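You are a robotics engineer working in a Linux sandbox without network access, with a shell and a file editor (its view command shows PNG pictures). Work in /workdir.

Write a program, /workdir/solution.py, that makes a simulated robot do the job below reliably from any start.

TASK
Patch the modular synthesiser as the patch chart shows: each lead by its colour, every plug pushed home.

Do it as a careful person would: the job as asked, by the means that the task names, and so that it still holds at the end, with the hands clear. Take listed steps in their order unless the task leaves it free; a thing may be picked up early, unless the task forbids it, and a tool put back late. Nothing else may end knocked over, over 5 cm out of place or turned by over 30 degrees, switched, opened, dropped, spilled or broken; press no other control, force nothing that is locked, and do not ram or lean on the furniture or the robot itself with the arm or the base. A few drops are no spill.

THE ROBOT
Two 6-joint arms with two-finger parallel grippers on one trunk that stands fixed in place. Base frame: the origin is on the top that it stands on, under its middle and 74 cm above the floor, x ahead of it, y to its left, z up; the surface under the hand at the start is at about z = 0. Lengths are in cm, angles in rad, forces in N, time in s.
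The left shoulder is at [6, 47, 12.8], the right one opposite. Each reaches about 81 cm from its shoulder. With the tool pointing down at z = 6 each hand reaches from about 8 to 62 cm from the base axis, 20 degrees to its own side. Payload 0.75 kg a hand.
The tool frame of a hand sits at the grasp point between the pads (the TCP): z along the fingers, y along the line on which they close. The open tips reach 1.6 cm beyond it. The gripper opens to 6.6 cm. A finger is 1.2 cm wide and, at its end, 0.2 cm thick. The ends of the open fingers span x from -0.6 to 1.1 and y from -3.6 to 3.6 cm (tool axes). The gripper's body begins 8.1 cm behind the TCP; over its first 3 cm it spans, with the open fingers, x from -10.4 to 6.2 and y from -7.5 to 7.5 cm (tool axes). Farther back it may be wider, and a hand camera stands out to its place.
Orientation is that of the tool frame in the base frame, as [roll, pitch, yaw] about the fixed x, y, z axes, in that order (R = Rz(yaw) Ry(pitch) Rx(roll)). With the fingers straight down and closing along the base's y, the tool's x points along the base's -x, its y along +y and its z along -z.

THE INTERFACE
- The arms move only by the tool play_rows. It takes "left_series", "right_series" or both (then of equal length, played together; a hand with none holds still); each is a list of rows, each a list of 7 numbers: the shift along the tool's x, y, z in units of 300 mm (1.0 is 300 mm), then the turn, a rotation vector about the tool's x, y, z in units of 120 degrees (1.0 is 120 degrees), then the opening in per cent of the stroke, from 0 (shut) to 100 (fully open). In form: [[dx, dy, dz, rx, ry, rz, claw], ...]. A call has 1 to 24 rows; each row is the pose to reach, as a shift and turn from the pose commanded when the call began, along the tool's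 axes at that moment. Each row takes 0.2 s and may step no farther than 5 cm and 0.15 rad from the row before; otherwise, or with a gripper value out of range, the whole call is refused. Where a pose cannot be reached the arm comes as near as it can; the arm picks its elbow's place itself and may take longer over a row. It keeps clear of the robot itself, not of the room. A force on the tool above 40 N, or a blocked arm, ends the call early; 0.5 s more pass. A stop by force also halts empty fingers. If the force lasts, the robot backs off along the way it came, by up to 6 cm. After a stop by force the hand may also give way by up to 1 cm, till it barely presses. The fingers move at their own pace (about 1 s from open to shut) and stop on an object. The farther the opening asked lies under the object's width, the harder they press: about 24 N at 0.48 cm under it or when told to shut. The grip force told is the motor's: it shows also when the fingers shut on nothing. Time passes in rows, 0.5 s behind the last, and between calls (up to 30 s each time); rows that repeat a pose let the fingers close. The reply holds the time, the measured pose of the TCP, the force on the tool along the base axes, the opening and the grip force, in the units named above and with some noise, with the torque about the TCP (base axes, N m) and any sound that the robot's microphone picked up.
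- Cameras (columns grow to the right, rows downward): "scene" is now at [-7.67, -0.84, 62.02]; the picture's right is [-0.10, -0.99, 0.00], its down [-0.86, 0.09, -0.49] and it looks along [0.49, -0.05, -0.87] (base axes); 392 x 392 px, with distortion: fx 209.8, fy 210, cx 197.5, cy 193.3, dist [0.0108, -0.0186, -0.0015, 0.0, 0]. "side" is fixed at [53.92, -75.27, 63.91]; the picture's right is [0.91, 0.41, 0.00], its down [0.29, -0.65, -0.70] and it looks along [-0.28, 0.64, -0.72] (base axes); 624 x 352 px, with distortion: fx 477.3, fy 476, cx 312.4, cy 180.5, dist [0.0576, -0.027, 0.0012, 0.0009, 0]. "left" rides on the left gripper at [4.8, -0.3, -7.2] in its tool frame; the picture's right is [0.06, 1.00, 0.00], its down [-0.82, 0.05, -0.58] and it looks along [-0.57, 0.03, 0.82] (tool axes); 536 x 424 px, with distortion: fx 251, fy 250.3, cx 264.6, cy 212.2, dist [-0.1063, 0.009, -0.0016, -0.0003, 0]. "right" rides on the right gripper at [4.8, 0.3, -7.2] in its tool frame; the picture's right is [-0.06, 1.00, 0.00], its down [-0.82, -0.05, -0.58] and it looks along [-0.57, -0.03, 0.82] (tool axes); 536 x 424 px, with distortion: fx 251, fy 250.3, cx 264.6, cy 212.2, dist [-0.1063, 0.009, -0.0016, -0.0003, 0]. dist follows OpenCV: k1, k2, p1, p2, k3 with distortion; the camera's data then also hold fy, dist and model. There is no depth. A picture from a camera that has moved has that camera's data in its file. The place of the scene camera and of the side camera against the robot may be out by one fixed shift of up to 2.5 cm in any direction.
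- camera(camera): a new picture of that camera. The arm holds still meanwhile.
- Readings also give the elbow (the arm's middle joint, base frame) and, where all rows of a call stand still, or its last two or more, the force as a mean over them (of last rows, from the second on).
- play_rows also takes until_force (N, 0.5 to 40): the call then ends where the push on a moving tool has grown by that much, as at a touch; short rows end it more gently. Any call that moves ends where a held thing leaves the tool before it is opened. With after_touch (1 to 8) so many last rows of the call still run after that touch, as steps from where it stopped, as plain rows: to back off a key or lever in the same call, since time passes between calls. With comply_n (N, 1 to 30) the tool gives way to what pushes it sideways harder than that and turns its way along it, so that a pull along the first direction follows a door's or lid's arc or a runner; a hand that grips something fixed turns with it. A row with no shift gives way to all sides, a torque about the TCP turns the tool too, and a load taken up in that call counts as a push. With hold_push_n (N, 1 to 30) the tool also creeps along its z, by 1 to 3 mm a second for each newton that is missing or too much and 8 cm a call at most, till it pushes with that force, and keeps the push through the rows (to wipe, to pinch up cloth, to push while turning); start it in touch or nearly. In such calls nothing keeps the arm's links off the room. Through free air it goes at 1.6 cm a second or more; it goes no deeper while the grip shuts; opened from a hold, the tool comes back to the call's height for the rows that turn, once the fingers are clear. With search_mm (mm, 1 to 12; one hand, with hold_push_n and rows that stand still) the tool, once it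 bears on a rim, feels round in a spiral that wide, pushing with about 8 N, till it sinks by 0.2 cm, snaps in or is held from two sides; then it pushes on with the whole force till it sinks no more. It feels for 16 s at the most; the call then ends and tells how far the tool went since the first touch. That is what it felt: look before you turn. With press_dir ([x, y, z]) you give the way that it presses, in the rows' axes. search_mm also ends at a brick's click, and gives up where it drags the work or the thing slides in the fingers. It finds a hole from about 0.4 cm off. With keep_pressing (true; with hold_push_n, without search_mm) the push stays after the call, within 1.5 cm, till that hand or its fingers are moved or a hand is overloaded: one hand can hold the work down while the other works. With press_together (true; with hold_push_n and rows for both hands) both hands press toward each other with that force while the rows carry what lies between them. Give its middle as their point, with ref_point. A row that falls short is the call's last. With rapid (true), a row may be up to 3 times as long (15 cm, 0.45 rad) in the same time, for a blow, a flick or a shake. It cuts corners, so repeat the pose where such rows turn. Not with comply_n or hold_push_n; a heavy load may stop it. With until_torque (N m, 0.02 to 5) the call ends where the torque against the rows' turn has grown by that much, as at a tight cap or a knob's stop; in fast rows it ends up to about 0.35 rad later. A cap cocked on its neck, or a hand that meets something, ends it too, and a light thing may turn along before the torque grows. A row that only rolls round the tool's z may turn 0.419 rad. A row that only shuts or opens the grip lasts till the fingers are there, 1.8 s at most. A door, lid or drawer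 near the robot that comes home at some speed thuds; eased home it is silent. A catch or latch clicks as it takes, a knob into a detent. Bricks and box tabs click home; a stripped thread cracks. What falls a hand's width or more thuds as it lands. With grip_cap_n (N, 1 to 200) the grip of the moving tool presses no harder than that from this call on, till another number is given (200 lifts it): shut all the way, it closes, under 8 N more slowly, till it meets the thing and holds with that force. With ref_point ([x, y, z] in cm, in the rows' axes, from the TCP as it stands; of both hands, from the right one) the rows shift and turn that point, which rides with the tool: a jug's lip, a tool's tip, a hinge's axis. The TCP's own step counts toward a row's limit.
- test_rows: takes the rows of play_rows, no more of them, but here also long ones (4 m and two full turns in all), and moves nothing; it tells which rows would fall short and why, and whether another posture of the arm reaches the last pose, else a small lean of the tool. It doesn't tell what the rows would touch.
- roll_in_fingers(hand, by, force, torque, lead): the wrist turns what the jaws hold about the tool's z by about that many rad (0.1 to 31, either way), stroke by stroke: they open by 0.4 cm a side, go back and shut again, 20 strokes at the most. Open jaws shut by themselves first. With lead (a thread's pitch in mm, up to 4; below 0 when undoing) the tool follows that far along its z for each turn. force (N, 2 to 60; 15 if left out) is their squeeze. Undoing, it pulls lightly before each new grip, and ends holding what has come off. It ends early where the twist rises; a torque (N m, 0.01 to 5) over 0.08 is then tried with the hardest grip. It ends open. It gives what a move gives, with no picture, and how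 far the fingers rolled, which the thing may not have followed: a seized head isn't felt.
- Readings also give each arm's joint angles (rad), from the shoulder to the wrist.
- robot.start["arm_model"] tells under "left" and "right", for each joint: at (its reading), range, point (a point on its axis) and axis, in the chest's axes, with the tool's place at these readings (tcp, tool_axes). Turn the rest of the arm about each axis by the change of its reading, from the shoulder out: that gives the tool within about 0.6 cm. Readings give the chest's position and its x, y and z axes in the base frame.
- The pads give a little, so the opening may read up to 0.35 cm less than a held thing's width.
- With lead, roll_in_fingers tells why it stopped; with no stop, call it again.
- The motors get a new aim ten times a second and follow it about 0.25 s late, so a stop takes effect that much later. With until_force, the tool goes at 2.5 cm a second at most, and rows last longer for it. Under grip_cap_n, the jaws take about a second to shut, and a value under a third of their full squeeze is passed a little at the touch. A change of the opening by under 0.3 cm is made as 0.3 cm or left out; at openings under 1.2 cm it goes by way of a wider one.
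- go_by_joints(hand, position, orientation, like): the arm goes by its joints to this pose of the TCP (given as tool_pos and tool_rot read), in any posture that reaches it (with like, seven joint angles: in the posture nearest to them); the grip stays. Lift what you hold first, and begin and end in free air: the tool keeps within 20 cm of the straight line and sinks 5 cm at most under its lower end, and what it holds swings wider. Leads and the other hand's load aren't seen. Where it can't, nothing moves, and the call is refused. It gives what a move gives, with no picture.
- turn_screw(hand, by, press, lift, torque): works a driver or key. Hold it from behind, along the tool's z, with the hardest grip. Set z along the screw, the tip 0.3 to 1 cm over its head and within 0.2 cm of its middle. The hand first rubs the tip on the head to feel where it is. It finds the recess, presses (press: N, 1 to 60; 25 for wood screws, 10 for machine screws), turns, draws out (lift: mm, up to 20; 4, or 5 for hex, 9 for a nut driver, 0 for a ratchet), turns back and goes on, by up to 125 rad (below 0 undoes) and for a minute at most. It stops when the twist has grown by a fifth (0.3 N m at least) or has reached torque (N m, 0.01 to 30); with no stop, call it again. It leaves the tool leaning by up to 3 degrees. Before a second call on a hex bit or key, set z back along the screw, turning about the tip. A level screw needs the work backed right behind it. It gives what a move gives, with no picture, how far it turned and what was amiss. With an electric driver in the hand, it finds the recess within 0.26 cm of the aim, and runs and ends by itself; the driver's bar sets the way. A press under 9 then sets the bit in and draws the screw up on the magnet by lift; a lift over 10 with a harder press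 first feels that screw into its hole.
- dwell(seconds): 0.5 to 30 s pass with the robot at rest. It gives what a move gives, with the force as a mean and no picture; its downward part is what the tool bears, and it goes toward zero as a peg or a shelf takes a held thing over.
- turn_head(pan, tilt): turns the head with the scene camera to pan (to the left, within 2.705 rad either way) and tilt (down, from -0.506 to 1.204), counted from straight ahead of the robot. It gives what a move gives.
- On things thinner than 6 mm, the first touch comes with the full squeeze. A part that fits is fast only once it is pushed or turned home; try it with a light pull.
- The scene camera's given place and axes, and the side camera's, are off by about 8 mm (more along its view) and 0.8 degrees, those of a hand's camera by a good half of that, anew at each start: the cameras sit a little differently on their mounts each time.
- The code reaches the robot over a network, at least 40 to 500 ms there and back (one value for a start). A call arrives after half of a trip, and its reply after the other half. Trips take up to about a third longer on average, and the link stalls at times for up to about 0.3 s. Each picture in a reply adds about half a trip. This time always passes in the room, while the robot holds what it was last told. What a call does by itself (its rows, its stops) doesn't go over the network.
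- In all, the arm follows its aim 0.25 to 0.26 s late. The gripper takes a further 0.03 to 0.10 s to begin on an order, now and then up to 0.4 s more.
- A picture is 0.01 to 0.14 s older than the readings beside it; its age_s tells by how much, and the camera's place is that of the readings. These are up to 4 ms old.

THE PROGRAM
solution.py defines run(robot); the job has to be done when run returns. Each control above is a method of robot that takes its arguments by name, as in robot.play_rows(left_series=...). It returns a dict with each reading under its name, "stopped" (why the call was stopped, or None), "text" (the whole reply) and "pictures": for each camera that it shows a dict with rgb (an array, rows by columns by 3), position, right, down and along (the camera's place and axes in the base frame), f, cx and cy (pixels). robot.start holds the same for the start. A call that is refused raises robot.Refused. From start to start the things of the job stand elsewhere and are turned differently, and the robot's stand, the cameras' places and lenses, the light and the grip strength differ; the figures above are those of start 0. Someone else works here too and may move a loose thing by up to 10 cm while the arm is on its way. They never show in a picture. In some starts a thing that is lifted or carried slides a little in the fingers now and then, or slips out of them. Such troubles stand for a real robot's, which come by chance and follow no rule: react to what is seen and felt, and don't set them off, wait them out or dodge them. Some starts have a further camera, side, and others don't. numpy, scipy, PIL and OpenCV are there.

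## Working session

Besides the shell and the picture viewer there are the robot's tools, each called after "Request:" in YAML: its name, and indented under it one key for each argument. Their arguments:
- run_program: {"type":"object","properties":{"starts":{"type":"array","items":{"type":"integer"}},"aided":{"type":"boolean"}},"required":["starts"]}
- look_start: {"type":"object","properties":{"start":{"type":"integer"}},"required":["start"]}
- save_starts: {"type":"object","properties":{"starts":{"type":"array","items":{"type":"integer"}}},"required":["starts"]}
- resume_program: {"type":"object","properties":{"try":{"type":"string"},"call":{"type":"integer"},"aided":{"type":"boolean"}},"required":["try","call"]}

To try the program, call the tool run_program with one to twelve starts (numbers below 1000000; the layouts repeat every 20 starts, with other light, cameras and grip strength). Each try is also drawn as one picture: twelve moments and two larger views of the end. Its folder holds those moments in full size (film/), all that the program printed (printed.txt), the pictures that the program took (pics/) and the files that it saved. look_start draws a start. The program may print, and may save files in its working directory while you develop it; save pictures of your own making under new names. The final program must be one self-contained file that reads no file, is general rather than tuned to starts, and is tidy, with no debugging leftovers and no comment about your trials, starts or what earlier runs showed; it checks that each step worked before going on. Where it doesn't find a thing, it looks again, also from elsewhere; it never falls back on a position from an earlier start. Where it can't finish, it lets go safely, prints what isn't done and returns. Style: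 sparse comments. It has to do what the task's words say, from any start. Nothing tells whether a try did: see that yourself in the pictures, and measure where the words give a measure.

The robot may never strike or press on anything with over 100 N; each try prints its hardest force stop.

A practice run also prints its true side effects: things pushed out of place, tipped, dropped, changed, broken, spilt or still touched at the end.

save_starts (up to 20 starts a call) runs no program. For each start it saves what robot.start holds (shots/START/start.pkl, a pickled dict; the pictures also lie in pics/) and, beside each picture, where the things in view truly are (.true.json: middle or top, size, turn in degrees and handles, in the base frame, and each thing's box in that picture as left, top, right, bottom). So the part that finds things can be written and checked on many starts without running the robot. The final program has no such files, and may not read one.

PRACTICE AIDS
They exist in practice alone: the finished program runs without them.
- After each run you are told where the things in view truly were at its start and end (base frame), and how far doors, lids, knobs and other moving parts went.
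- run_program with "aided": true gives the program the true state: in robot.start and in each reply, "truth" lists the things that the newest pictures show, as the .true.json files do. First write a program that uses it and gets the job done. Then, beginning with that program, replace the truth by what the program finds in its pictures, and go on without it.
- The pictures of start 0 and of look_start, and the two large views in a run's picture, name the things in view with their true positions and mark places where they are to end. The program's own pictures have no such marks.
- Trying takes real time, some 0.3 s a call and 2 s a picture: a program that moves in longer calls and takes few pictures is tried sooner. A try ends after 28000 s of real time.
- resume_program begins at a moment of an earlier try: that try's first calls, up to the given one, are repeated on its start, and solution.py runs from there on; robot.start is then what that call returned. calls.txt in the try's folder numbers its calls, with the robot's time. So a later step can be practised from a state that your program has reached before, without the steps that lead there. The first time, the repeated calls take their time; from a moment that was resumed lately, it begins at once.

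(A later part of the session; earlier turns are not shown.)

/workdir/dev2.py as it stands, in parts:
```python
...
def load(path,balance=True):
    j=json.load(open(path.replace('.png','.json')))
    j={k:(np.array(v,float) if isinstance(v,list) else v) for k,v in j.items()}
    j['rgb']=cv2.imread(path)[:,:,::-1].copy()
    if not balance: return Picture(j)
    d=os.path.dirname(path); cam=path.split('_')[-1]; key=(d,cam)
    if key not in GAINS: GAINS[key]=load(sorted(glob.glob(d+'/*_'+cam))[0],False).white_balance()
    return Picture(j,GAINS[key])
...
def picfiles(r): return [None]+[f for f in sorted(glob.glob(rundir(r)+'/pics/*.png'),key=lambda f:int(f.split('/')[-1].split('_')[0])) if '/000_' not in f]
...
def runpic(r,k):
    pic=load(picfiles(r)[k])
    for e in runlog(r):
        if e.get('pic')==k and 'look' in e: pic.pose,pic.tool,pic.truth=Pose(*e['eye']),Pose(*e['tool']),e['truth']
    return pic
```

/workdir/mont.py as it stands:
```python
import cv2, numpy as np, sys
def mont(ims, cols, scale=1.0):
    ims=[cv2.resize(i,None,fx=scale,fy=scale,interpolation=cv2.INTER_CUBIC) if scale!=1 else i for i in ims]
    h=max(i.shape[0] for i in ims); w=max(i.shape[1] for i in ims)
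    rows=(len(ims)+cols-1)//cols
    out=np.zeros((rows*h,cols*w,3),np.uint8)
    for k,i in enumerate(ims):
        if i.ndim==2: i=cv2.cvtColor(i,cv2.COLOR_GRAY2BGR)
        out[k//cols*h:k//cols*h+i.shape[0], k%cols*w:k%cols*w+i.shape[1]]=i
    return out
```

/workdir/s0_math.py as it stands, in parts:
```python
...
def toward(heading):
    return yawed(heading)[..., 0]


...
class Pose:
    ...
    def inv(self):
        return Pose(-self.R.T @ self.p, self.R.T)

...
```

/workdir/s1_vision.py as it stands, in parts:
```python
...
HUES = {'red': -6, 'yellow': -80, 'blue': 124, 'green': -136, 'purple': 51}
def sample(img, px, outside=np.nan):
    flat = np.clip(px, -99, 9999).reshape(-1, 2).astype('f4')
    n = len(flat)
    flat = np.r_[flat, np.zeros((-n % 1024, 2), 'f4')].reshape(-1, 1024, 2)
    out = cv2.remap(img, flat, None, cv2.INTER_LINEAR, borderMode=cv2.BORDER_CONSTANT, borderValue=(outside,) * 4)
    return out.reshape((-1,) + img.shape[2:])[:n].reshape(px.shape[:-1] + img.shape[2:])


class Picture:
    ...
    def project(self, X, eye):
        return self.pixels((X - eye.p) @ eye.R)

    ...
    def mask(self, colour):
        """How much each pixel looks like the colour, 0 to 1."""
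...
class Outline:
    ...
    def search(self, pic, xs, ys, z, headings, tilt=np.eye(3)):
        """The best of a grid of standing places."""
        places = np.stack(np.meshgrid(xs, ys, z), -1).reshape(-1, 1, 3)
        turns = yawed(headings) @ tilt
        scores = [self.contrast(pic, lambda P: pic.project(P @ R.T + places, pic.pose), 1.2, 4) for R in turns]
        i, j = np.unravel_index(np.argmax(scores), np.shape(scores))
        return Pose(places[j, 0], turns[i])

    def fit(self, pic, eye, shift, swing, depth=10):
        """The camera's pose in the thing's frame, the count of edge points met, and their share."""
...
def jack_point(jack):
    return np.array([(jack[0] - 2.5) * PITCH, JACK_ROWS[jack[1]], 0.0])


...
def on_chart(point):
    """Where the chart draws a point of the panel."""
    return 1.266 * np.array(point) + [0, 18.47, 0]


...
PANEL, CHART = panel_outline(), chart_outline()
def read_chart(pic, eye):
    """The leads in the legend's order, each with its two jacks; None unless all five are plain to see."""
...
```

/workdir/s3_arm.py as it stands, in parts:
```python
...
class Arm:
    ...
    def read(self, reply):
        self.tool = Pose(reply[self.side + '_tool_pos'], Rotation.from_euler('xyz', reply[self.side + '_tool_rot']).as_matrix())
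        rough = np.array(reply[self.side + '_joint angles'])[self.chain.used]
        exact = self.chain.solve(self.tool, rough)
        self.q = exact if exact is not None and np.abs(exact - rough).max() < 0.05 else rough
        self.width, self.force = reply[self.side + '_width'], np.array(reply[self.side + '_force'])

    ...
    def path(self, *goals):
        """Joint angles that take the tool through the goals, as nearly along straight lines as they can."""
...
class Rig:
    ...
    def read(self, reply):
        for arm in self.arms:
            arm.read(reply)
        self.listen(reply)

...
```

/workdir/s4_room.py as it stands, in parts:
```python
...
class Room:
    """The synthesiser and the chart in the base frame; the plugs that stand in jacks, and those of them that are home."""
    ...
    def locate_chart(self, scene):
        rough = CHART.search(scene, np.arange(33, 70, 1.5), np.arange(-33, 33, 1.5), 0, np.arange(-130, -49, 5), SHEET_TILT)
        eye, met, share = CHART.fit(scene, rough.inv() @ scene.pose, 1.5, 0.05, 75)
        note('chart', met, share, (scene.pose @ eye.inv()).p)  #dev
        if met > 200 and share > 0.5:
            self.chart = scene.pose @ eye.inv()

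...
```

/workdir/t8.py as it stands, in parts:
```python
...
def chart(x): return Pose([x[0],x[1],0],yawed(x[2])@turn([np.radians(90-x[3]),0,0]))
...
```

```bash
cd /workdir && sed -n 400,800p s5_job.py; cat devhooks.py e6.py
```

```text
        self.rig.move({arm: self.abreast(arm, arm.tool.p[2]) for arm in self.rig.arms})
        self.rig.move({arm: self.abreast(arm, 28) for arm in self.rig.arms})

    def swap(self, arm):
        """The hand comes below the other one and lets its plug hang."""
        rig, holder = self.rig, self.rig.other(arm)
        goals = {arm: Pose(HANDOVER + [0, 2 * arm.sign, 2.5], tool_axes(-55 * arm.sign, 55)), holder: self.high_pose(holder)}
        rig.move({hand: self.abreast(hand, hand.tool.p[2]) for hand in rig.arms})
        rig.move({hand: self.abreast(hand, goal.p[2]) for hand, goal in goals.items()})
        rig.move(goals)
        if holder.holds:
            rig.grip(arm, STROKE)

    # ------------------------------------------------------------ seeing the panel

    def register(self, arm, pic):
        """The camera's pose in the panel's frame; None if the panel is not made out."""
        synth = self.room.synth
        guesses = [(synth.moved(ahead * synth.R[:, 1]), 1.2, 0.05) for ahead in (0, -2, 2)]
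        if arm.panel is not None:
            shift, angle = arm.panel_from.gap(pic.tool)
            guesses.insert(0, (arm.panel, min(0.15 + 0.05 * shift + angle, 1.0), min(0.012 + 0.05 * angle + 0.001 * shift, 0.04)))
        fits = []
        for panel, shift, swing in guesses:
            eye, met, share = PANEL.fit(pic, panel.inv() @ pic.pose, shift, swing)
            note('panel', arm.side, met, share, (pic.pose @ eye.inv()).p)  #dev
            if met > 70 and share > 0.42:
                fits.append((-met, eye))
                if share > 0.55:
                    break
        eye = cheapest(fits)
        if eye is not None:
            mark(pic, pic.project(PANEL.P, eye))  #dev
            arm.panel, arm.panel_from = pic.pose @ eye.inv(), pic.tool
        return eye

    def view(self, arm):
        """A picture of the panel with the camera's pose in its frame, or None."""
        pic = self.rig.look(arm)
        eye = self.register(arm, pic)
        return eye and (pic, eye)

    def measure(self, arm, colour):
        """The held plug's pose in the panel's frame, from both hand cameras."""
        own = self.view(arm)
        if not own:
            raise Setback('the panel is not made out')
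        views = [view for view in (own, self.view(self.rig.other(arm))) if view]
        tool = own[1] @ arm.eye.inv()
        for shift, swing in ((0.25, 0.1), (0.7, 0.2)):
            plug, shares = fit_plug(colour, views, tool @ arm.plug, shift, swing, floor=0.1)
            for pic, eye in views: mark_plug(pic, eye, plug)  #dev
            held = tool.inv() @ plug
            note('plug', shares, 'in hand', held.p, held.R[:, 2], 'face', plug.p, 'axis', plug.R[:2, 2], true_plugs(colour))  #dev
            if shares[0] > (0.25 if shares[-1] > 0.45 else 0.4):
                arm.plug = held
                return plug
        arm.upright = False
        raise Setback('the held plug is not made out')

    def proud_by(self, views, colour, jack):
        """How far the plug in the jack stands proud of the panel; None if no such plug is seen there."""
        views = [view for view in views if view]
        if not views:
            return None
        believed = plug_at(jack_point(jack) + UP * (BODY / 2 + 0.5 * (jack not in self.room.home)), -UP)
        plug, shares = fit_plug(colour, views, believed, [0.05, 0.05, 0.35], 0.03, floor=0.1)
        for view in views: mark_plug(*view, plug)  #dev
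        note('proud', colour, jack, plug.p[2], np.array(shares))  #dev
        return plug.p[2] if max(shares) > 0.3 else None

    def overlook(self, arm, across, height):
        """A pose in front of the synthesiser from which the hand camera sees the jacks."""
        options = []
        for swing in (0, 15, 30, 45):
            heading = self.room.ahead() - swing * arm.sign
            place = self.room.synth @ [across, -2, height] - 10.5 * toward(heading)
            options.append((swing, Pose(place, tool_axes(heading, 42))))
        return cheapest(options, lambda tool: arm.reaches(tool) and self.room.gaps(tool).min() > 3)

    def inspect(self):
        """Looks at every plug that was put in, and strikes off those that are not home."""
        rig, room = self.rig, self.room
        views, heights = [], dict.fromkeys(room.plugs)
        for arm in rig.arms:
            arm.opening = STROKE
        for arm, across, height in ((rig.left, -7, 11), (rig.right, 3, 11), (rig.left, -2, 14), (rig.right, 8, 14)):
            tool = self.overlook(arm, across, height)
            doubtful = [jack for jack, proud in heights.items() if proud is None or proud > 0.15]
            if tool and doubtful:
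                self.travel({arm: tool, rig.other(arm): self.parked(rig.other(arm))})
                views.append(self.view(arm))
                heights.update({jack: self.proud_by(views, room.plugs[jack], jack) for jack in doubtful})
        for jack, proud in heights.items() if sum(map(bool, views)) > 1 else ():
            if proud is None or proud > 0.24:
                room.home.discard(jack)
            if proud is None:
                del room.plugs[jack]

    # ------------------------------------------------------------ plugging in

    def at_jack(self, arm, jack):
        """The tool pose that holds a plug seated in the jack, clear of the plugs around it."""
        options = []
        for swing in (0, 10, -10, 20, -20, 30, -30):
            R = tool_axes(self.room.ahead() / 2 - 20 * arm.sign + swing, LEAN)
            tool = Pose(self.room.synth @ jack_point(jack) - R @ (PADS + GRIP_FROM_FACE * UPRIGHT_AXIS), R)
            tight = max(2 - hand_distance(tool, self.room.standing((1, 2, 3, 4), jack)), 0)
            options.append(((swing / 20) ** 2 + 5 * tight ** 2, tool))
        tool = cheapest(options, lambda tool: arm.reaches(tool) and arm.reaches(tool.moved(6 * UP)))
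        if tool is None:
            raise Setback('the jack is out of reach')
        return tool

    def obstruction(self, colour, jack, target, sight):
        """What speaks against this line of sight: things in it, above all of the same colour, and that it was tried."""
        def nearest(points, beyond):
            points = points[(points - target) @ sight < beyond] - target
            return np.linalg.norm(np.cross(points, sight), axis=1).min(initial=9)

        alike = nearest(self.room.standing(range(1, 11), jack, [colour]), 9)
        tried = sum(jack == old_jack and degrees_between(sight, old) < 15 for old_jack, old in self.sights)
        return (12 * (nearest(self.room.standing((1, 2, 3), jack), 0) < 1.2) + 10 * max(2.2 - alike, 0)
                + 3 * (nearest(self.room.standing(range(4, 9), jack), 0) < 0.9) + 6 * tried)

    def watch_pose(self, arm, colour, jack, worker):
        """A pose from which the hand camera sees, from the side, the plug that the other hand brings to the jack."""
        target = self.room.synth @ (jack_point(jack) + 2 * UP)
        along, cables = heading_of(worker.R[:, 2]), self.room.cables()
        options = []
        for heading in along - arm.sign * np.arange(20, 111, 15):
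            for lean in (15, 25, 35, 45, 55):
                R = tool_axes(heading, lean)
                for sight in unit(np.array([[-0.35, -0.5, 1], [0.35, -0.5, 1]])) @ (R @ arm.eye.R).T:
                    across = abs(np.sin(np.radians(heading_of(sight) - along)))
                    obstruction = self.obstruction(colour, jack, target, sight)
                    for distance in (14, 17, 20, 23):
                        tool = Pose(target - distance * sight - R @ arm.eye.p, R)
                        if tool.p[2] > 13 and (np.linalg.norm(tool.p - worker.p) < 14 or not arm.holds):
                            tight = max(3 - min(hand_distance(tool.moved(-down * UP), cables) for down in (0, 2.5 * arm.holds)), 0)
                            blur = distance / (across + 0.01) / np.sqrt(np.linalg.norm(sight[:2]))
                            options.append((blur + 2 * tight ** 2 + obstruction, tool))

        def possible(tool):
            apart = min(hands_apart(tool, pose) for pose in (worker, backed(worker, 0, 5), backed(worker, 5)))
            return apart > 2.5 and self.room.gaps(tool).min() > 2.5 and arm.reaches(tool)

        tool = cheapest(options, possible)
        if tool is None:
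            raise Setback('there is no place to watch from')
        self.sights.append((jack, target - tool @ arm.eye.p))
        note('watch', self.room.synth.inv() @ tool.p - jack_point(jack), heading_of(tool.R[:, 2]), degrees_between(tool.R[:, 2], -UP))  #dev
        return tool

    def approach(self, arm, colour, jack):
        """Brings the hand to where it sees the jack, and the other one to where it can watch."""
        rig, other = self.rig, self.rig.other(arm)
        home = self.at_jack(arm, jack)
        goals = {arm: backed(home, 3.5, 2), other: self.watch_pose(other, colour, jack, home)}
        if max(hand.tool.p[2] for hand in rig.arms) > 32 and other.holds:
            self.come_abreast()
        rig.move({hand: hand.first_reached([backed(goal, 4, 3), backed(goal, 0, 4), goal]) for hand, goal in goals.items()})
        rig.move(goals)
        checkpoint(self, f'over {jack}')  #dev
        return home

    def corrected(self, arm, plug, tip, righting=1.0):
        """The tool pose that stands the plug upright with its tip at this point of the panel."""
        Q = turn(righting * arm.panel.R @ turn_of(turn_onto(plug.R[:, 2], -UP)))
        tool, point = arm.panel_from, arm.plug @ [0, 0, PIN]
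        return Pose(tool @ point + self.room.synth.R @ (tip - plug @ [0, 0, PIN]) - Q @ tool.R @ point, Q @ tool.R)

    def hover(self, arm, colour, plug, hole):
        """Stands the plug upright just over the hole, and returns its pose there."""
        for slack in (1, 1, 1.3, 1.8):
            if not 28 < grip_angle(arm) < 70 or (arm.plug.p - PADS) @ arm.plug.R[:, 2] < 0.95:
                arm.upright = False
                raise Setback('the plug sits badly in the fingers')
            self.rig.lower_onto(arm, self.corrected(arm, plug, hole + 0.55 * UP))
            plug = self.measure(arm, colour)
            miss = plug @ [0, 0, PIN] - hole
            note('HOVER', miss, degrees_between(plug.R[:, 2], -UP), 'angle', grip_angle(arm))  #dev
            if np.linalg.norm(miss[:2]) < 0.22 * slack and degrees_between(plug.R[:, 2], -UP) < 4 * slack:
                return plug
        raise Setback('the plug does not line up with its jack')

    def push_home(self, arm, mouth):
        """Keeps the hand on the jack's axis, and pushes and stirs until the plug will go no farther; tells if it snapped."""
        rig = self.rig
        snaps, rest = rig.snaps, arm.force[2]
        depth, gain, load, stirred = mouth.p[2] - arm.tool.p[2], 1.0, 0.0, False
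        for _ in range(26):
            stirred = not stirred and gain < 0.1 and load > (4 if depth < 0.45 else 9)
            if depth < -0.15:
                onward = arm.shifting(-UP * (0.28 if np.linalg.norm((arm.tool.p - mouth.p)[:2]) < 0.13 else 0.1))
            else:
                onward = arm.shifting(-UP * (0.28 if depth < 0.2 else 0.4)) if gain > 0.12 else arm.pressing(3.5)
            try:
                if stirred:
                    rig.stir(arm, 0.4)
                else:
                    rig.nudge(arm, arm.joints(mouth.moved(-depth * UP)) - arm.q + onward)
            except Setback:
                break
            depth, gain, load = mouth.p[2] - arm.tool.p[2], mouth.p[2] - arm.tool.p[2] - depth, arm.force[2] - rest
            note('stir' if stirred else 'push', arm.tool.p - mouth.p, arm.force, arm.width)  #dev
            if rig.snaps > snaps and (gain < 0.1 and load > 8 or load > 13):
                break
            if not arm.holds or depth > 2.3 or load > (11 if depth < 0.45 else 25):
                break
        rig.relax(arm)
        return rig.snaps > snaps

    def let_go(self, arm):
        self.rig.grip(arm, 2.4)
        clear = arm.first_reached([backed(arm.tool, back, up) for back, up in ((5, 0), (3, 2), (1, 3), (0, 0))])
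        self.rig.go(arm, clear, speed=3, free=False)

    def release(self, arm, colour, jack, snapped):
        """Lets go of a plug that is in the jack, and sees whether it is home."""
        room = self.room
        room.plugs[jack] = colour
        if snapped:
            room.home.add(jack)
        self.let_go(arm)
        views = [self.view(arm)]
        proud = self.proud_by(views, colour, jack)
        if proud is None or proud > 0.15:
            proud = self.proud_by(views + [self.view(self.rig.other(arm))], colour, jack)
        if proud is None and not snapped:
            del room.plugs[jack]
            raise Setback('the plug is not in its jack')
        if proud is not None and proud > (0.2 if snapped else 0.15):
            room.home.discard(jack)
            raise Setback('the plug is not home')
        room.home.add(jack)

    def missed_by(self, arm, colour, hole):
        """Where the held plug's tip is from the hole, if it is seen to be outside."""
        try:
            miss = self.measure(arm, colour) @ [0, 0, PIN] - hole
        except Setback:
            return None
        note('NO SNAP', miss)  #dev
        return miss if miss[2] > -0.5 or np.linalg.norm(miss[:2]) > 0.35 else None

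    def insert(self, arm, colour, jack):
        aim = hole = jack_point(jack)
        self.approach(arm, colour, jack)
        for _ in range(4):
            plug = self.hover(arm, colour, self.measure(arm, colour), aim)
            snapped = self.push_home(arm, self.corrected(arm, plug, aim, 0.3))
            miss = None if snapped or not arm.holds else self.missed_by(arm, colour, hole)
            if miss is None:
                return self.release(arm, colour, jack, snapped)
            aim = hole + np.clip(aim - hole - 0.5 * miss, -0.15, 0.15) * [1, 1, 0]
            self.rig.go(arm, backed(arm.tool, 0, 2), speed=1, free=False)
        arm.upright = False
        raise Setback('the plug does not go in')

    def regrip(self, colour, jack):
        """Shuts a free hand on the plug that stands in the jack."""
        rig = self.rig
        arm = min(rig.arms, key=lambda arm: (arm.holds, arm.sign * (jack[0] - 2)))
        arm.opening = 2.6
        home = self.room.synth.inv() @ self.approach(arm, colour, jack)
        for back in (2, 0):
            proud = self.proud_by([self.view(arm), self.view(rig.other(arm))], colour, jack)
            if proud is None:
                del self.room.plugs[jack]
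                self.room.home.discard(jack)
                raise Setback('the plug is not in its jack')
            rig.go(arm, backed(arm.panel @ home, back, proud), speed=1.5)
        rig.grip(arm, 0)
        arm.plug, arm.upright = plug_at(PADS + (GRIP_FROM_FACE - BODY / 2) * UPRIGHT_AXIS, UPRIGHT_AXIS), True
        note('regripped', arm.width)  #dev
        if arm.width < 0.6:
            self.let_go(arm)
            raise Setback('the standing plug was missed')
        return arm, proud

    def press(self, colour, jack):
        arm, proud = self.regrip(colour, jack)
        snapped = False
        try:
            snapped = self.push_home(arm, arm.tool.moved((PIN - proud) * UP))
        finally:
            self.release(arm, colour, jack, snapped)

    def unplug(self, colour, jack):
        rig = self.rig
        arm, _ = self.regrip(colour, jack)
        start = arm.tool
        del self.room.plugs[jack]
        self.room.home.discard(jack)
        for _ in range(16):
            rig.nudge(arm, arm.pressing(-4))
            height = arm.tool.p[2] - start.p[2]
            note('pull', arm.tool.p - start.p, arm.force, arm.width)  #dev
            if height > 1.6 or not arm.holds or arm.force[2] < -32:
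                break
        rig.relax(arm)
        if height <= 1.6 or not arm.holds:
            return self.release(arm, colour, jack, False)
        rig.go(arm, backed(arm.tool, 0, 2), backed(arm.tool, 4, 4), speed=1.5)

    # ------------------------------------------------------------ the whole job

    def done(self, colour):
        return self.room.home.issuperset(self.patch[colour])

    def step(self, colour):
        """Does the next thing that the lead needs."""
        rig, room = self.rig, self.room
        jacks = sorted(self.patch[colour])
        filled = [jack for jack in jacks if jack in room.plugs]
        proud = [jack for jack in filled if jack not in room.home]
        holders = [arm for arm in rig.arms if arm.holds]
        if proud:
            self.press(colour, proud[0])
        elif filled and holders and holders[0].upright:
            self.insert(holders[0], colour, jacks[jacks[0] in filled])
        elif filled:
            self.unplug(colour, filled[0])
        elif not holders:
            self.fetch(colour)
        elif len(holders) == 1:
            self.take(rig.other(holders[0]), colour)
        elif not all(arm.upright for arm in holders):
            self.swap(min(holders, key=lambda arm: arm.upright))
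        else:
            arm, jack = min(zip(rig.arms, jacks), key=lambda pair: pair[1][1])
            self.insert(arm, colour, jack)

    def attempt(self, action, *args):
        """Runs the action, and returns the setback that ended it, if any."""
        try:
            action(*args)
        except (Setback, np.linalg.LinAlgError) as setback:
            print(f'Setback: {setback}.')
            note('SETBACK', setback)  #dev
            count_setback()  #dev
            return setback

    def back_off(self):
        for arm in self.rig.arms:
            if not arm.holds and arm.tool.p[2] < 12:
                self.let_go(arm)

    def start_over(self):
        """Empties the hands, clears the view and finds the synthesiser anew."""
        self.attempt(self.back_off)
        if self.attempt(self.put_down):
            for arm in self.rig.arms:
                self.attempt(self.let_go, arm)
        self.attempt(self.park)
        self.survey()
        for arm in self.rig.arms:
            arm.panel = None

    def connect(self, colour):
        self.pinched, setbacks = [], 0
        while not self.done(colour) and setbacks < PATIENCE:
            setback = self.attempt(self.step, colour)
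            if setback:
                setbacks = PATIENCE if isinstance(setback, DeadEnd) else setbacks + 1
                self.attempt(self.back_off if setbacks % 3 else self.start_over)
            checkpoint(self, colour)  #dev

    def work(self):
        for _ in range(ROUNDS):
            for colour in self.patch:
                self.connect(colour)
            self.attempt(self.inspect)
            checkpoint(self, 'inspected')  #dev
            if all(map(self.done, self.patch)):
                break
        self.attempt(self.park)
        left = [colour for colour in self.patch if not self.done(colour)]
        print(f"Not done: {', '.join(left)}." if left else 'All leads are patched.')


def run(robot):
    job = Job(robot)
    if job.attempt(job.prepare):
        print('Not done: no lead is patched.')
    else:
        job.work()


import pickle, time, os, traceback
np.set_printoptions(precision=2, suppress=True, linewidth=220)
LOG = []
NOTES = open('notes.txt', 'w')
NOW = dict(t=0, calls=0, pics=0, truth=[])


def note(*a):
    print(f"[{NOW['calls']} p{NOW['pics']}]", *[round(x, 2) if isinstance(x, float) else x for x in a], file=NOTES, flush=True)


def trace_play(rig, aims, reply):
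    for arm in aims:
        LOG.append(dict(call=NOW['calls'], side=arm.side, aim=arm.aim, q=arm.q, force=arm.force, width=arm.width, sag=arm.sag,
                        mean=reply.get(arm.side + '_mean force'), moment=reply[arm.side + '_moment'], p=arm.tool.p, R=arm.tool.R))
    extra = [l for l in reply['text'].split('\n') if not l.startswith(('left_', 'right_', 'chest', 'head', 't:', 'left joints', 'right joints'))]
    if extra:
        note('TEXT', extra)


def trace_look(rig, arm, pic):
    pic.number = NOW['pics']
    LOG.append(dict(call=NOW['calls'], pic=NOW['pics'], look=arm.side, eye=(pic.pose.p, pic.pose.R), tool=(pic.tool.p, pic.tool.R), truth=NOW['truth']))


def mark(pic, px, colour=(0, 255, 0)):
    LOG.append(dict(pic=getattr(pic, 'number', 0), marks=(px.astype('f4'), colour)))


def mark_plug(pic, eye, plug):
    mark(pic, pic.project(np.r_[silhouette(plug.p, plug.R[:, 2], eye)[0], [plug @ [0, 0, PIN]]], eye), (255, 255, 0))


def true_plugs(colour):
    return [(t['centre'], t['tilt']) for t in NOW['truth'] if t['name'] == colour + ' plug']


class Counted:
    def __init__(self, robot):
        self.r, self.start, self.Refused = robot, robot.start, robot.Refused

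    def __getattr__(self, name):
        def call(**kw):
            o = getattr(self.r, name)(**kw)
            NOW['calls'] += 1
            NOW['pics'] += name == 'camera'
            NOW['t'] = o.get('t', NOW['t'])
            if o.get('truth') and name == 'camera':
                NOW['truth'] = o['truth']
            return o
        return call


def checkpoint(job, label):
    robot, job.rig.robot = job.rig.robot, None
    scene = job.scene
    with open(f"state_{NOW['calls']}.pkl", 'wb') as f:
        P = pickle.Pickler(f)
        P.dump(flatten(job, {}))
    job.rig.robot = robot
    note('CHECKPOINT', label, 't', NOW['t'])


def flatten(o, seen):
    if isinstance(o, Picture):
        return {'__pic': {**o.data, 'position': o.pose.p}}
    if type(o).__name__ in ('Pose', 'Arm', 'Chain', 'Rig', 'Job', 'Room'):
        if id(o) not in seen:
            seen[id(o)] = d = {'__cls': type(o).__name__}
            d.update({k: flatten(v, seen) for k, v in vars(o).items()})
        return seen[id(o)]
    if isinstance(o, (list, tuple)):
        return type(o)(flatten(v, seen) for v in o)
    if isinstance(o, dict):
        return {k: flatten(v, seen) for k, v in o.items()}
    return o


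def inflate(o, seen):
    if isinstance(o, dict) and '__pic' in o:
        return Picture(o['__pic'])
    if isinstance(o, dict) and '__cls' in o:
        if id(o) not in seen:
            seen[id(o)] = x = object.__new__(globals()[o['__cls']])
            x.__dict__.update({k: inflate(v, seen) for k, v in o.items() if k != '__cls'})
        return seen[id(o)]
    if isinstance(o, (list, tuple)):
        return type(o)(inflate(v, seen) for v in o)
    if isinstance(o, dict):
        return {k: inflate(v, seen) for k, v in o.items()}
    return o


real_run = globals().get('run')


def run(robot):
    robot = Counted(robot)
    t0 = time.time()
    try:
        if 'STATE' in globals():
            import base64
            NOW['calls'] = STATE[0]
            job = inflate(pickle.loads(base64.b64decode(STATE[1])), {})
            job.rig.robot = robot
            for arm in job.rig.arms: arm.foot = arm.chain.points[1] * [1, 1, 0]
            resumed(job)
        else:
            (globals().get('experiment') or real_run)(robot)
    except Exception:
        note(traceback.format_exc())
        print(traceback.format_exc().splitlines()[-1])
    finally:
        note('t', NOW['t'], 'real time', time.time() - t0, 'cpu', time.process_time())
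        pickle.dump(LOG, open('log.pkl', 'wb'))
DEV_PATIENCE = 14


def count_setback():
    NOW['setbacks'] = NOW.get('setbacks', 0) + 1
    if NOW['setbacks'] > DEV_PATIENCE:
        raise RuntimeError('too many setbacks')
def resumed(job): job.work()
```

```bash
cd /workdir && cat dev2.py t30.py t31.py t32.py multi.py n.sh; ls runs | tail -30; ls runs/030_start73 | head -50
```

```text
import json,pickle,glob,time,sys,os
from mont import mont
for _f in sorted(glob.glob('s[0-9]_*.py')): exec(compile(open(_f).read(),_f,'exec'))
np.set_printoptions(precision=3,suppress=True,linewidth=200)
GAINS={}
def load(path,balance=True):
    j=json.load(open(path.replace('.png','.json')))
    j={k:(np.array(v,float) if isinstance(v,list) else v) for k,v in j.items()}
    j['rgb']=cv2.imread(path)[:,:,::-1].copy()
    if not balance: return Picture(j)
    d=os.path.dirname(path); cam=path.split('_')[-1]; key=(d,cam)
    if key not in GAINS: GAINS[key]=load(sorted(glob.glob(d+'/*_'+cam))[0],False).white_balance()
    return Picture(j,GAINS[key])
def start(s): return pickle.load(open(f'shots/{s}/start.pkl','rb'))
def truth(s):
    th={}
    for f in sorted(glob.glob(f'shots/{s}/pics/*.true.json')):
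        for t in json.load(open(f))['things']: th[(t['name'],tuple(t['centre']))]=t
    return list(th.values())
def toolpose(o,n): return Pose(o[n+'_tool_pos'],Rotation.from_euler('xyz',o[n+'_tool_rot']).as_matrix())
def canvas(pic,sc=1.5,gamma=.75):
    im=cv2.resize(pic.data['rgb'][:,:,::-1],None,fx=sc,fy=sc,interpolation=cv2.INTER_CUBIC); return (255*(im/255.)**gamma).astype('uint8')
def dots(im,px,sc,c=(0,255,0),r=1):
    for x in np.reshape(px,(-1,2)): cv2.circle(im,tuple(int(v) for v in np.clip(((x+.5)*sc-.5)*8,-9e4,9e4).round()),int(r*8),c,-1,cv2.LINE_AA,3)
def rundir(r): return sorted(glob.glob('runs/*'),key=os.path.getmtime)[-1] if r=='last' else sorted(glob.glob(f'runs/{r}*'))[0]
def picfiles(r): return [None]+[f for f in sorted(glob.glob(rundir(r)+'/pics/*.png'),key=lambda f:int(f.split('/')[-1].split('_')[0])) if '/000_' not in f]
def runlog(r): return pickle.load(open(rundir(r)+'/log.pkl','rb'))
def runpic(r,k):
    pic=load(picfiles(r)[k])
    for e in runlog(r):
        if e.get('pic')==k and 'look' in e: pic.pose,pic.tool,pic.truth=Pose(*e['eye']),Pose(*e['tool']),e['truth']
    return pic
exec(open('dev2.py').read())
import re
from multiprocessing import Pool
note=mark_plug=true_plugs=lambda *a:None
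def one(r):
    d='runs/'+r; F=picfiles(r); L={e['pic']:e for e in runlog(r) if 'look' in e}
    lines=[l.replace('np.float64','') for l in open(d+'/notes.txt')]
    col='green' if r.endswith('73') else 'purple'; best={}
    for l in lines[::-1]:
        m=re.search(r'CHECKPOINT (red|yellow|blue|green|purple)',l)
        if m: col=m[1]
        m=re.match(r'\[\d+ p(\d+)\] hanging (.*)',l)
        if m:
            v=np.array([float(x) for x in re.findall(r'-?\d+\.?\d*',m[2])]); k=int(m[1])
            if k not in best or v[7]>best[k][1][7]: best[k]=(col,v)
    out=[]
    for k,(c,v) in sorted(best.items()):
        if v[7]>0.8 and k%5: continue
        pic=load(F[k]); pic.pose=Pose(*L[k]['eye'])
        axis=v[4:7] if v[7]>.5 else -UP
        global note
        got=[]; note=lambda *a: got.append(a)
        p=Job.hanging_plug(None,pic,c,plug_at(v[1:4],axis),0.15)
        out.append((k,c,L[k]['look'],v[7],max([g[4] for g in got] or [0]),p and np.linalg.norm(middle_of(p)-v[1:4])))
    return r,out
if __name__=='__main__':
  with Pool(2) as p:
    for r,out in p.map(one,[os.path.basename(d) for a in sys.argv[1:] for d in sorted(glob.glob(f'runs/{a}*'))]):
        o=np.array([x[3:5] for x in out])
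        print(r,len(out),'old<.5',(o[:,0]<.5).sum(),'new<.5',(o[:,1]<.5).sum(),'mean',o.mean(0),[(x[0],x[1][0],x[2][0],x[3],round(float(x[4]),2)) for x in out if x[4]<.62])
exec(open('dev2.py').read())
# t31.py run:k:colour ...  crop + mask
ims=[]
for a in sys.argv[1:]:
    r,k,c=a.split(':'); r=r.replace('_','_start'); k=int(k); c=[x for x in HUES if x[0]==c][0]
    pic=load(picfiles(r)[k]); M=[e['marks'][0] for e in runlog(r) if 'marks' in e and e['pic']==k and e['marks'][1]==(255,255,0)]
    m=pic.mask(c); ctr=max(M,key=lambda px:sample(m,(px[2:12]+px[32:42])/2,0).mean()).mean(0) if M else np.array([268,212])
    x0,y0=int(np.clip(ctr[0]-45,0,446)),int(np.clip(ctr[1]-65,0,294))
    A=(255*(pic.data['rgb'][y0:y0+130,x0:x0+90,::-1]/255.)**.6).astype('u1'); B=(np.dstack([m,m,np.maximum(m,.5*pic.screened(c))])[y0:y0+130,x0:x0+90]*255).astype('u1')
    i=cv2.resize(np.hstack([A,B]),None,fx=2.5,fy=2.5,interpolation=cv2.INTER_CUBIC); cv2.putText(i,a,(4,16),0,0.55,(0,255,255),1); ims.append(i)
cv2.imwrite('v/a.png',mont(ims,4))
exec(open('dev2.py').read())
np.set_printoptions(precision=1)
r=sys.argv[1]; c=sys.argv[2]; ks=[int(k) for k in sys.argv[3:]]
for e in runlog(r):
    if 'look' in e and e['pic'] in ks:
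        T=Pose(*e['tool']); P=[(t['centre'],t['tilt'],t['yaw']) for t in e['truth'] if t['name']==c+' plug']
        print(e['pic'],e['look'],'tool',T.p,'head',round(heading_of(T.R[:,2])),'lean',round(degrees_between(T.R[:,2],-UP)),P,[T.inv()@np.array(p[0]) for p in P])
exec(open('dev2.py').read())
# multi.py cols scale run:k run:k ...
ims=[]; sc=float(sys.argv[2]); logs={}
for a in sys.argv[3:]:
    r,ks=a.split(':'); r=r.replace('_','_start'); F=picfiles(r)
    if r not in logs: logs[r]=runlog(r)
    for part in ks.split(','):
      q=[int(x) for x in part.split('-')]
      for k in range(q[0],q[-1]+1):
        i=cv2.imread(F[k]); i=cv2.resize((255*(i/255.)**0.75).astype('uint8'),None,fx=sc,fy=sc,interpolation=cv2.INTER_CUBIC if sc>1 else cv2.INTER_AREA)
        for e in logs[r]:
            if 'marks' in e and e['pic']==k and not os.environ.get('RAW'): dots(i,e['marks'][0],sc,e['marks'][1],.6)
        cv2.putText(i,f"{r[-2:]} p{k} {F[k].split('_')[-1][:-4]}",(4,16),0,0.55,(0,255,255),1); ims.append(i)
cv2.imwrite('v/a.png',mont(ims,int(sys.argv[1])))
#!/bin/bash
# n.sh [run] [grep pattern] : condensed notes
d=$(ls -td runs/*|head -1); [ "$1" != last ] && d=$(ls -td runs/$1*|head -1)
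grep -v '^  ' $d/notes.txt | grep -E "${2:-.}" | sed 's/np.float64//g; s/  */ /g; s/\[ /[/g' | cut -c1-${W:-200}
024_start44
024_start45
025_start46
025_start47
025_start48
025_start49
025_start50
025_start51
025_start52
025_start53
025_start54
025_start55
025_start56
025_start61
026_start53
027_start53
028_start53
029_start53
030_start57
030_start58
030_start59
030_start64
030_start67
030_start68
030_start70
030_start72
030_start73
030_start75
030_start76
030_start81
calls.txt
film
film.png
log.pkl
notes.txt
pics
printed.txt
solution.py
state_113.pkl
state_127.pkl
state_145.pkl
state_149.pkl
state_161.pkl
state_175.pkl
state_18.pkl
state_196.pkl
state_206.pkl
state_217.pkl
state_237.pkl
state_241.pkl
state_261.pkl
state_280.pkl
state_292.pkl
state_318.pkl
state_322.pkl
state_339.pkl
state_343.pkl
state_36.pkl
state_366.pkl
state_368.pkl
state_40.pkl
state_402.pkl
state_413.pkl
state_431.pkl
state_435.pkl
state_449.pkl
state_474.pkl
state_478.pkl
state_524.pkl
state_526.pkl
state_55.pkl
state_552.pkl
state_563.pkl
state_582.pkl
state_59.pkl
state_601.pkl
state_605.pkl
state_618.pkl
state_622.pkl
state_664.pkl
```

```bash
cd /workdir && for f in t2[0-9].py t1[5-9].py; do echo "== $f"; head -c 420 $f; echo; done; nproc; free -g | head -2
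```

```text
== t20.py
exec(open('dev2.py').read().replace("for _f in sorted","def note(*a): pass\nfor _f in sorted"))
import re
num=lambda s:np.array([float(x) for x in re.findall(r'-?\d+\.?\d*',s)])
cases=[]
for d in sorted(sum([glob.glob(f'runs/{r}*') for r in sys.argv[1:]],[])):
    r=d[5:]; LG=runlog(r); F=picfiles(r); looks={e['pic']:e for e in LG if 'look' in e}
    marks={}
    for e in LG:
        if 'marks' in e and e['marks'][1]
== t21.py
exec(open('dev2.py').read())
rows=[]
for r,k,f,colour,jack,p,R,z in pickle.load(open('proud_cases.pkl','rb')):
    pic=load(f); guess = plug_at(jack_point(jack) + UP * (BODY / 2 + float(sys.argv[1])), -UP)
    plug,(sh,)=fit_plug(colour,[(pic,Pose(p,R))],guess,[0.05,0.05,0.35],0.03,floor=0.1)
    rows.append((plug.p[2]-(z or 0),sh,z is None))
    if z is None or z>.05 or abs(plug.p[2]-z)>.15 or sh<.35: print(r[:11],k
== t22.py
exec(open('dev2.py').read())
import json
for s in range(20):
    T={}
    for f in sorted(glob.glob(f'shots/{s}/pics/*.true.json')):
        d=json.load(open(f)); d=d if isinstance(d,list) else d.get('things',d)
        for t in d: T[(t['name'],tuple(t['centre']))]=t
    T=list(T.values())
    sy=[t for t in T if 'synthes' in t['name']][0]; S=Pose(sy['centre'],yawed(sy['yaw']))
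    out=[]
    for c in HUES:
        l
== t23.py
exec(open('dev2.py').read())
# history of seated plugs' true heights
for d in sorted(sum([glob.glob(f'runs/{r}*') for r in sys.argv[1:]],[])):
    hist={}
    for e in pickle.load(open(d+'/log.pkl','rb')):
        if 'truth' in e:
            for t in e['truth']:
                if 'plug' in t['name'] and 6.0<=t['centre'][2]<6.8 and t['tilt']<6:
                    key=next((k for k in hist if k[0]==t['name'] and np.
== t24.py
exec(open('dev2.py').read())
class R_: pass
def mkjob(s):
    r=R_(); r.start=start(s); job=Job(r); T=truth(s)
    sy=[t for t in T if 'synthes' in t['name']][0]; job.room.synth=Pose([*sy['centre'][:2],5],yawed(sy['yaw']))
    sc=Picture(r.start['pictures']['scene']); job.room.locate_chart(sc)
    return job,T
note=lambda *a:None
if __name__=='__main__':
  ORDER={'red':[(0,0),(1,0)],'yellow':[(0,1),(2,0)],'blue':[(1,
== t25.py
exec(open('t24.py').read().split("if __name__")[0])
for s in range(20):
    r=R_(); r.start=start(s); job=Job(r); T=truth(s)
    sy=[t for t in T if 'synthes' in t['name']][0]; job.room.synth=Pose([*sy['centre'][:2],5],yawed(sy['yaw']))
    job.room.locate_chart(Picture(r.start['pictures']['scene']))
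    if job.room.chart is None: job.room.chart=Pose([50,-5,0],yawed(-90)@SHEET_TILT)
    for c in ('red','yellow'):
   
== t26.py
exec(open('dev2.py').read())
arm=Arm(start(0),'right')
for z in (16,22,26,30,34,43.5):
    print(z,[(r,[l for l in range(-20,61,10) if arm.reaches(Pose(arm.foot+r*toward(60)+z*UP,tool_axes(60,l)))]) for r in (28,31,34,37)])

== t27.py
exec(open('dev2.py').read())
import re
from multiprocessing import Pool
def one(d):
    r=d.split('/')[1]; F=picfiles(r); L=runlog(r)
    lines=[l.replace('np.float64','') for l in open(d+'/notes.txt')]
    col=None; info={}
    for l in lines[::-1]:
        m=re.search(r'CHECKPOINT (red|yellow|blue|green|purple)',l)
        if m: col=m[1]
        m=re.match(r'\[\d+ p(\d+)\] (hanging|closer) (.*)',l)
        if m and
== t28.py
exec(open('dev2.py').read())
rows,casts=pickle.load(open('colours.pkl','rb'))
W={(r,s):np.median(cv2.imread(f)[:,:,::-1].astype('f4')[:110].reshape(-1,3),0) for r,c in casts.items() for s,f in c.items()}
BG=dict(red=(0,0,220),yellow=(0,160,220),blue=(220,60,0),green=(0,150,0),purple=(180,0,160))
ims=[]
for col in range(2):
    a=np.full((700,800,3),255,'u1'); b=np.full((350,800,3),255,'u1')
    P=lambda ch:(int(330+c
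== t29.py
exec(open('dev2.py').read())
rows,casts=pickle.load(open('colours.pkl','rb'))
G={}
for r,c in casts.items():
    out=[]
    for s,f in c.items():
        m=np.median(cv2.imread(f)[:,:,::-1].astype('f4')[:110].reshape(-1,3),0); G[r,s]=g=load(f,False).white_balance()
        out.append(np.log(g*m/m[1])[[0,2]].round(2))
    f=sorted(glob.glob(f'runs/{r}/pics/*scene.png'))
    if r[-1] in '0358': print(r,*out,'scene',[np
== t15.py
exec(open('dev2.py').read())
src=open('devhooks.py').read().replace("open('notes.txt', 'w')","sys.stdout")
exec(src)
def state(r,c): return inflate(pickle.load(open(glob.glob(f'runs/{r}*/state_{c}.pkl')[0],'rb')),{})
if __name__=='__main__':
  for c in (97,220):
    job=state('016',c); rig=job.rig
    def play(aims,**o):
        a,b=rig.arms
        for i in range(len(aims[a])):
            A,B=a.chain.pose(aims[a][i
== t16.py
exec(open('dev2.py').read())
def note(*a): pass
mark=mark_plug=trace_play=trace_look=checkpoint=true_plugs=note
DEV_PATIENCE=0
PATCH={'red':[(0,0),(1,0)],'yellow':[(0,1),(2,0)],'blue':[(1,1),(3,0)],'green':[(3,1),(4,0)],'purple':[(2,1),(4,1)]}
class Bot:
    def __init__(s,st): s.start=st
class FakePic:
    pass
def simulate(s,verbose=False):
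    st=start(s); job=Job(Bot(st)); rig,room=job.rig,job.room; rng=np.random
== t17.py
exec(open('dev2.py').read())
for st in (0,1,5):
  class R: start=start(st)
  job=Job(R)
  for arm in job.rig.arms:
    o=''
    for a in (-120,-110,-100,-90,-80,-70,-60,15,30,40,50,60,70,80,90,100,110,120):
        arm.plug=plug_at(PADS,np.array([np.sin(np.radians(a)),0,np.cos(np.radians(a))]))
        t=job.high_pose(arm); o+=f' {a}:{degrees_between(t.R[:,2],-UP):.0f}{"" if arm.reaches(t) else "X"}'
    print(st,arm
== t18.py
exec(open('dev2.py').read())
r=sys.argv[1]; last={}
for e in runlog(r):
    if 'truth' in e:
        for t in e['truth']:
            if 'plug' in t['name'] and len(sys.argv)<3: continue
            k=t['name']; v=(tuple(t['centre']),t.get('turn'))
            if 'plug' in k or 'lead' in k: continue
            if k not in last or np.abs(np.array(v[0])-last[k][0]).max()>0.15:
                if k in last or 'synth' i
== t19.py
exec(open('dev2.py').read())
ims=[]
g=np.stack(np.meshgrid(np.arange(72,0,-.2),np.arange(52,-52,-.2),0.3,indexing='ij'),-1)[:,:,0]
for s in map(int,sys.argv[1:]):
    st=start(s); best=None
    out=[]
    for cam in ('scene','left','right','side'):
        if cam not in st['pictures']: continue
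        p=Picture(st['pictures'][cam]); im=sample(p.data['rgb'].astype('f4'),p.project(g,p.pose),0)
        behind=((g-p.pos
2
               total        used        free      shared  buff/cache   available
Mem:               3           0           3           0           0           3
```

```bash
cd /workdir && cat > t33.py <<'EOF'
exec(open('dev2.py').read())
import re
from multiprocessing import Pool
note=mark_plug=true_plugs=lambda *a:None
def one(r):
    d='runs/'+r; F=picfiles(r)
    txt=open(d+'/notes.txt').read()
    m=re.search(r'\[\d+ p(\d+)\] chart read',txt)
    if not m: return r,None
    k=int(m[1]); pic=runpic(r,k)
    sc=[f for f in F[1:k] if 'scene' in f][-1]
    room=Room(); s=load(sc); room.locate_chart(s)
    eye,_,share=CHART.fit(pic,room.chart.inv()@pic.pose,2,0.06,35)
    dot = np.r_[np.zeros((1, 3)), 0.4 * toward(np.arange(0, 360, 45))]
    P={'red':[(0,0),(1,0)],'yellow':[(0,1),(2,0)],'blue':[(1,1),(3,0)],'green':[(3,1),(4,0)],'purple':[(2,1),(4,1)]}
    o=''
    for c,js in P.items():
        px=np.array([pic.project(on_chart(jack_point(j))+dot,eye) for j in js])
        ch=sample(pic.chroma,px,0).reshape(-1,2).mean(0)
        o+=f" {c[0]} {sample(pic.mask(c),px,0).mean(1).min():.2f} h{(np.degrees(np.arctan2(ch[1],ch[0]))-HUES[c]+180)%360-180:+.0f} v{np.linalg.norm(ch):.2f}"
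    got=read_chart(pic,eye)
    return r,f'{share:.2f} {got==P} {got and "".join(c[0] for c in got)} '+o
if __name__=='__main__':
  with Pool(2) as p:
    for r,out in p.map(one,[os.path.basename(d) for a in sys.argv[1:] for d in sorted(glob.glob(f'runs/{a}*'))]): print(r,out)
EOF
time python3 t33.py 024 025 030
```

```text
024_start40 0.83 True rybgp  r 1.00 h+2 v1.14 y 1.00 h-2 v1.22 b 1.00 h+3 v0.81 g 1.00 h-8 v1.03 p 1.00 h+6 v1.03
024_start41 0.80 True rybgp  r 1.00 h+2 v1.05 y 1.00 h-2 v1.09 b 1.00 h+2 v0.77 g 1.00 h-7 v0.99 p 1.00 h+6 v0.99
024_start42 0.81 True rybgp  r 1.00 h+2 v1.08 y 1.00 h-2 v1.13 b 1.00 h+3 v0.79 g 1.00 h-8 v1.01 p 1.00 h+6 v1.01
024_start43 0.77 True rybgp  r 1.00 h+4 v1.02 y 1.00 h-1 v1.04 b 1.00 h+2 v0.76 g 1.00 h-9 v0.93 p 1.00 h+7 v0.97
024_start44 0.84 True rybgp  r 1.00 h+2 v1.13 y 1.00 h-2 v1.21 b 1.00 h+2 v0.81 g 1.00 h-7 v1.04 p 1.00 h+7 v1.03
024_start45 0.81 True rybgp  r 1.00 h+3 v1.11 y 1.00 h-1 v1.12 b 1.00 h+3 v0.80 g 1.00 h-9 v1.01 p 1.00 h+6 v0.99
025_start46 0.76 True rybgp  r 1.00 h+3 v0.99 y 1.00 h-2 v1.00 b 1.00 h+1 v0.73 g 0.97 h-8 v0.79 p 1.00 h+8 v0.87
025_start47 0.81 True rybgp  r 1.00 h+4 v1.13 y 1.00 h-1 v1.14 b 1.00 h+4 v0.80 g 1.00 h-9 v1.01 p 1.00 h+6 v1.00
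025_start48 0.80 True rybgp  r 1.00 h+3 v1.13 y 1.00 h-2 v1.16 b 1.00 h+4 v0.81 g 1.00 h-8 v1.04 p 1.00 h+6 v1.02
025_start49 0.74 True rybgp  r 1.00 h+5 v1.02 y 1.00 h-2 v1.03 b 1.00 h+3 v0.79 g 1.00 h-10 v0.96 p 1.00 h+8 v0.96
025_start50 0.62 True rybgp  r 1.00 h+3 v1.06 y 1.00 h-2 v1.10 b 1.00 h+2 v0.76 g 1.00 h-7 v0.93 p 1.00 h+6 v0.95
025_start51 0.80 True rybgp  r 1.00 h+2 v1.06 y 1.00 h-3 v0.92 b 1.00 h+1 v0.71 g 1.00 h-4 v0.92 p 1.00 h+5 v0.95
025_start52 0.88 True rybgp  r 1.00 h+4 v1.11 y 1.00 h-1 v1.14 b 1.00 h+4 v0.82 g 1.00 h-9 v1.05 p 1.00 h+6 v1.03
025_start53 0.63 True rybgp  r 1.00 h+3 v0.96 y 1.00 h-1 v0.98 b 1.00 h-0 v0.71 g 1.00 h-7 v0.87 p 1.00 h+7 v0.92
025_start54 0.85 True rybgp  r 1.00 h+4 v1.08 y 1.00 h-1 v1.09 b 1.00 h+3 v0.79 g 1.00 h-9 v1.03 p 1.00 h+6 v1.01
025_start55 0.83 True rybgp  r 1.00 h+2 v1.13 y 1.00 h-2 v1.20 b 1.00 h+2 v0.80 g 1.00 h-7 v1.02 p 1.00 h+6 v1.03
025_start56 0.84 True rybgp  r 1.00 h+2 v1.08 y 1.00 h-2 v1.12 b 1.00 h+2 v0.79 g 1.00 h-8 v0.99 p 1.00 h+7 v1.00
025_start61 0.84 True rybgp  r 1.00 h+2 v1.04 y 1.00 h-2 v1.09 b 1.00 h+1 v0.76 g 1.00 h-7 v0.98 p 1.00 h+6 v0.99
030_start57 0.80 True rybgp  r 1.00 h+2 v1.04 y 1.00 h-2 v1.10 b 1.00 h+1 v0.78 g 1.00 h-7 v1.00 p 1.00 h+6 v1.00
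030_start58 0.83 True rybgp  r 1.00 h+3 v1.07 y 1.00 h-2 v1.11 b 1.00 h+2 v0.77 g 1.00 h-8 v1.00 p 1.00 h+6 v0.99
030_start59 0.88 True rybgp  r 1.00 h+3 v1.12 y 1.00 h-2 v1.20 b 1.00 h+3 v0.80 g 1.00 h-8 v1.02 p 1.00 h+6 v1.01
030_start64 0.78 True rybgp  r 1.00 h+2 v1.10 y 1.00 h-3 v0.99 b 1.00 h+2 v0.76 g 1.00 h-5 v0.98 p 1.00 h+5 v1.00
030_start67 0.80 True rybgp  r 1.00 h+2 v1.17 y 1.00 h-2 v1.24 b 1.00 h+3 v0.83 g 1.00 h-8 v1.05 p 1.00 h+7 v1.03
030_start68 0.73 True rybgp  r 1.00 h+2 v1.09 y 1.00 h-2 v1.18 b 1.00 h+2 v0.81 g 1.00 h-8 v1.01 p 1.00 h+8 v1.01
030_start70 0.80 True rybgp  r 1.00 h+2 v1.16 y 1.00 h-3 v1.24 b 1.00 h+3 v0.83 g 1.00 h-8 v1.04 p 1.00 h+7 v1.05
030_start72 0.86 True rybgp  r 1.00 h+2 v1.06 y 1.00 h-1 v1.09 b 1.00 h+2 v0.77 g 1.00 h-7 v1.00 p 1.00 h+6 v1.00
030_start73 0.77 True rybgp  r 1.00 h+2 v1.06 y 1.00 h-7 v1.05 b 1.00 h+2 v0.76 g 1.00 h-7 v0.95 p 1.00 h+5 v0.97
030_start75 0.84 True rybgp  r 1.00 h+2 v1.13 y 1.00 h-3 v1.22 b 1.00 h+3 v0.80 g 1.00 h-8 v1.04 p 1.00 h+6 v1.02
030_start76 0.64 True rybgp  r 1.00 h+2 v0.95 y 1.00 h-0 v0.96 b 1.00 h-1 v0.69 g 0.99 h-7 v0.84 p 1.00 h+6 v0.89
030_start81 0.86 True rybgp  r 1.00 h+2 v1.08 y 1.00 h-2 v1.12 b 1.00 h+3 v0.79 g 1.00 h-8 v1.02 p 1.00 h+6 v1.01
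real	0m9.669s
user	0m15.734s
sys	0m1.661s
```

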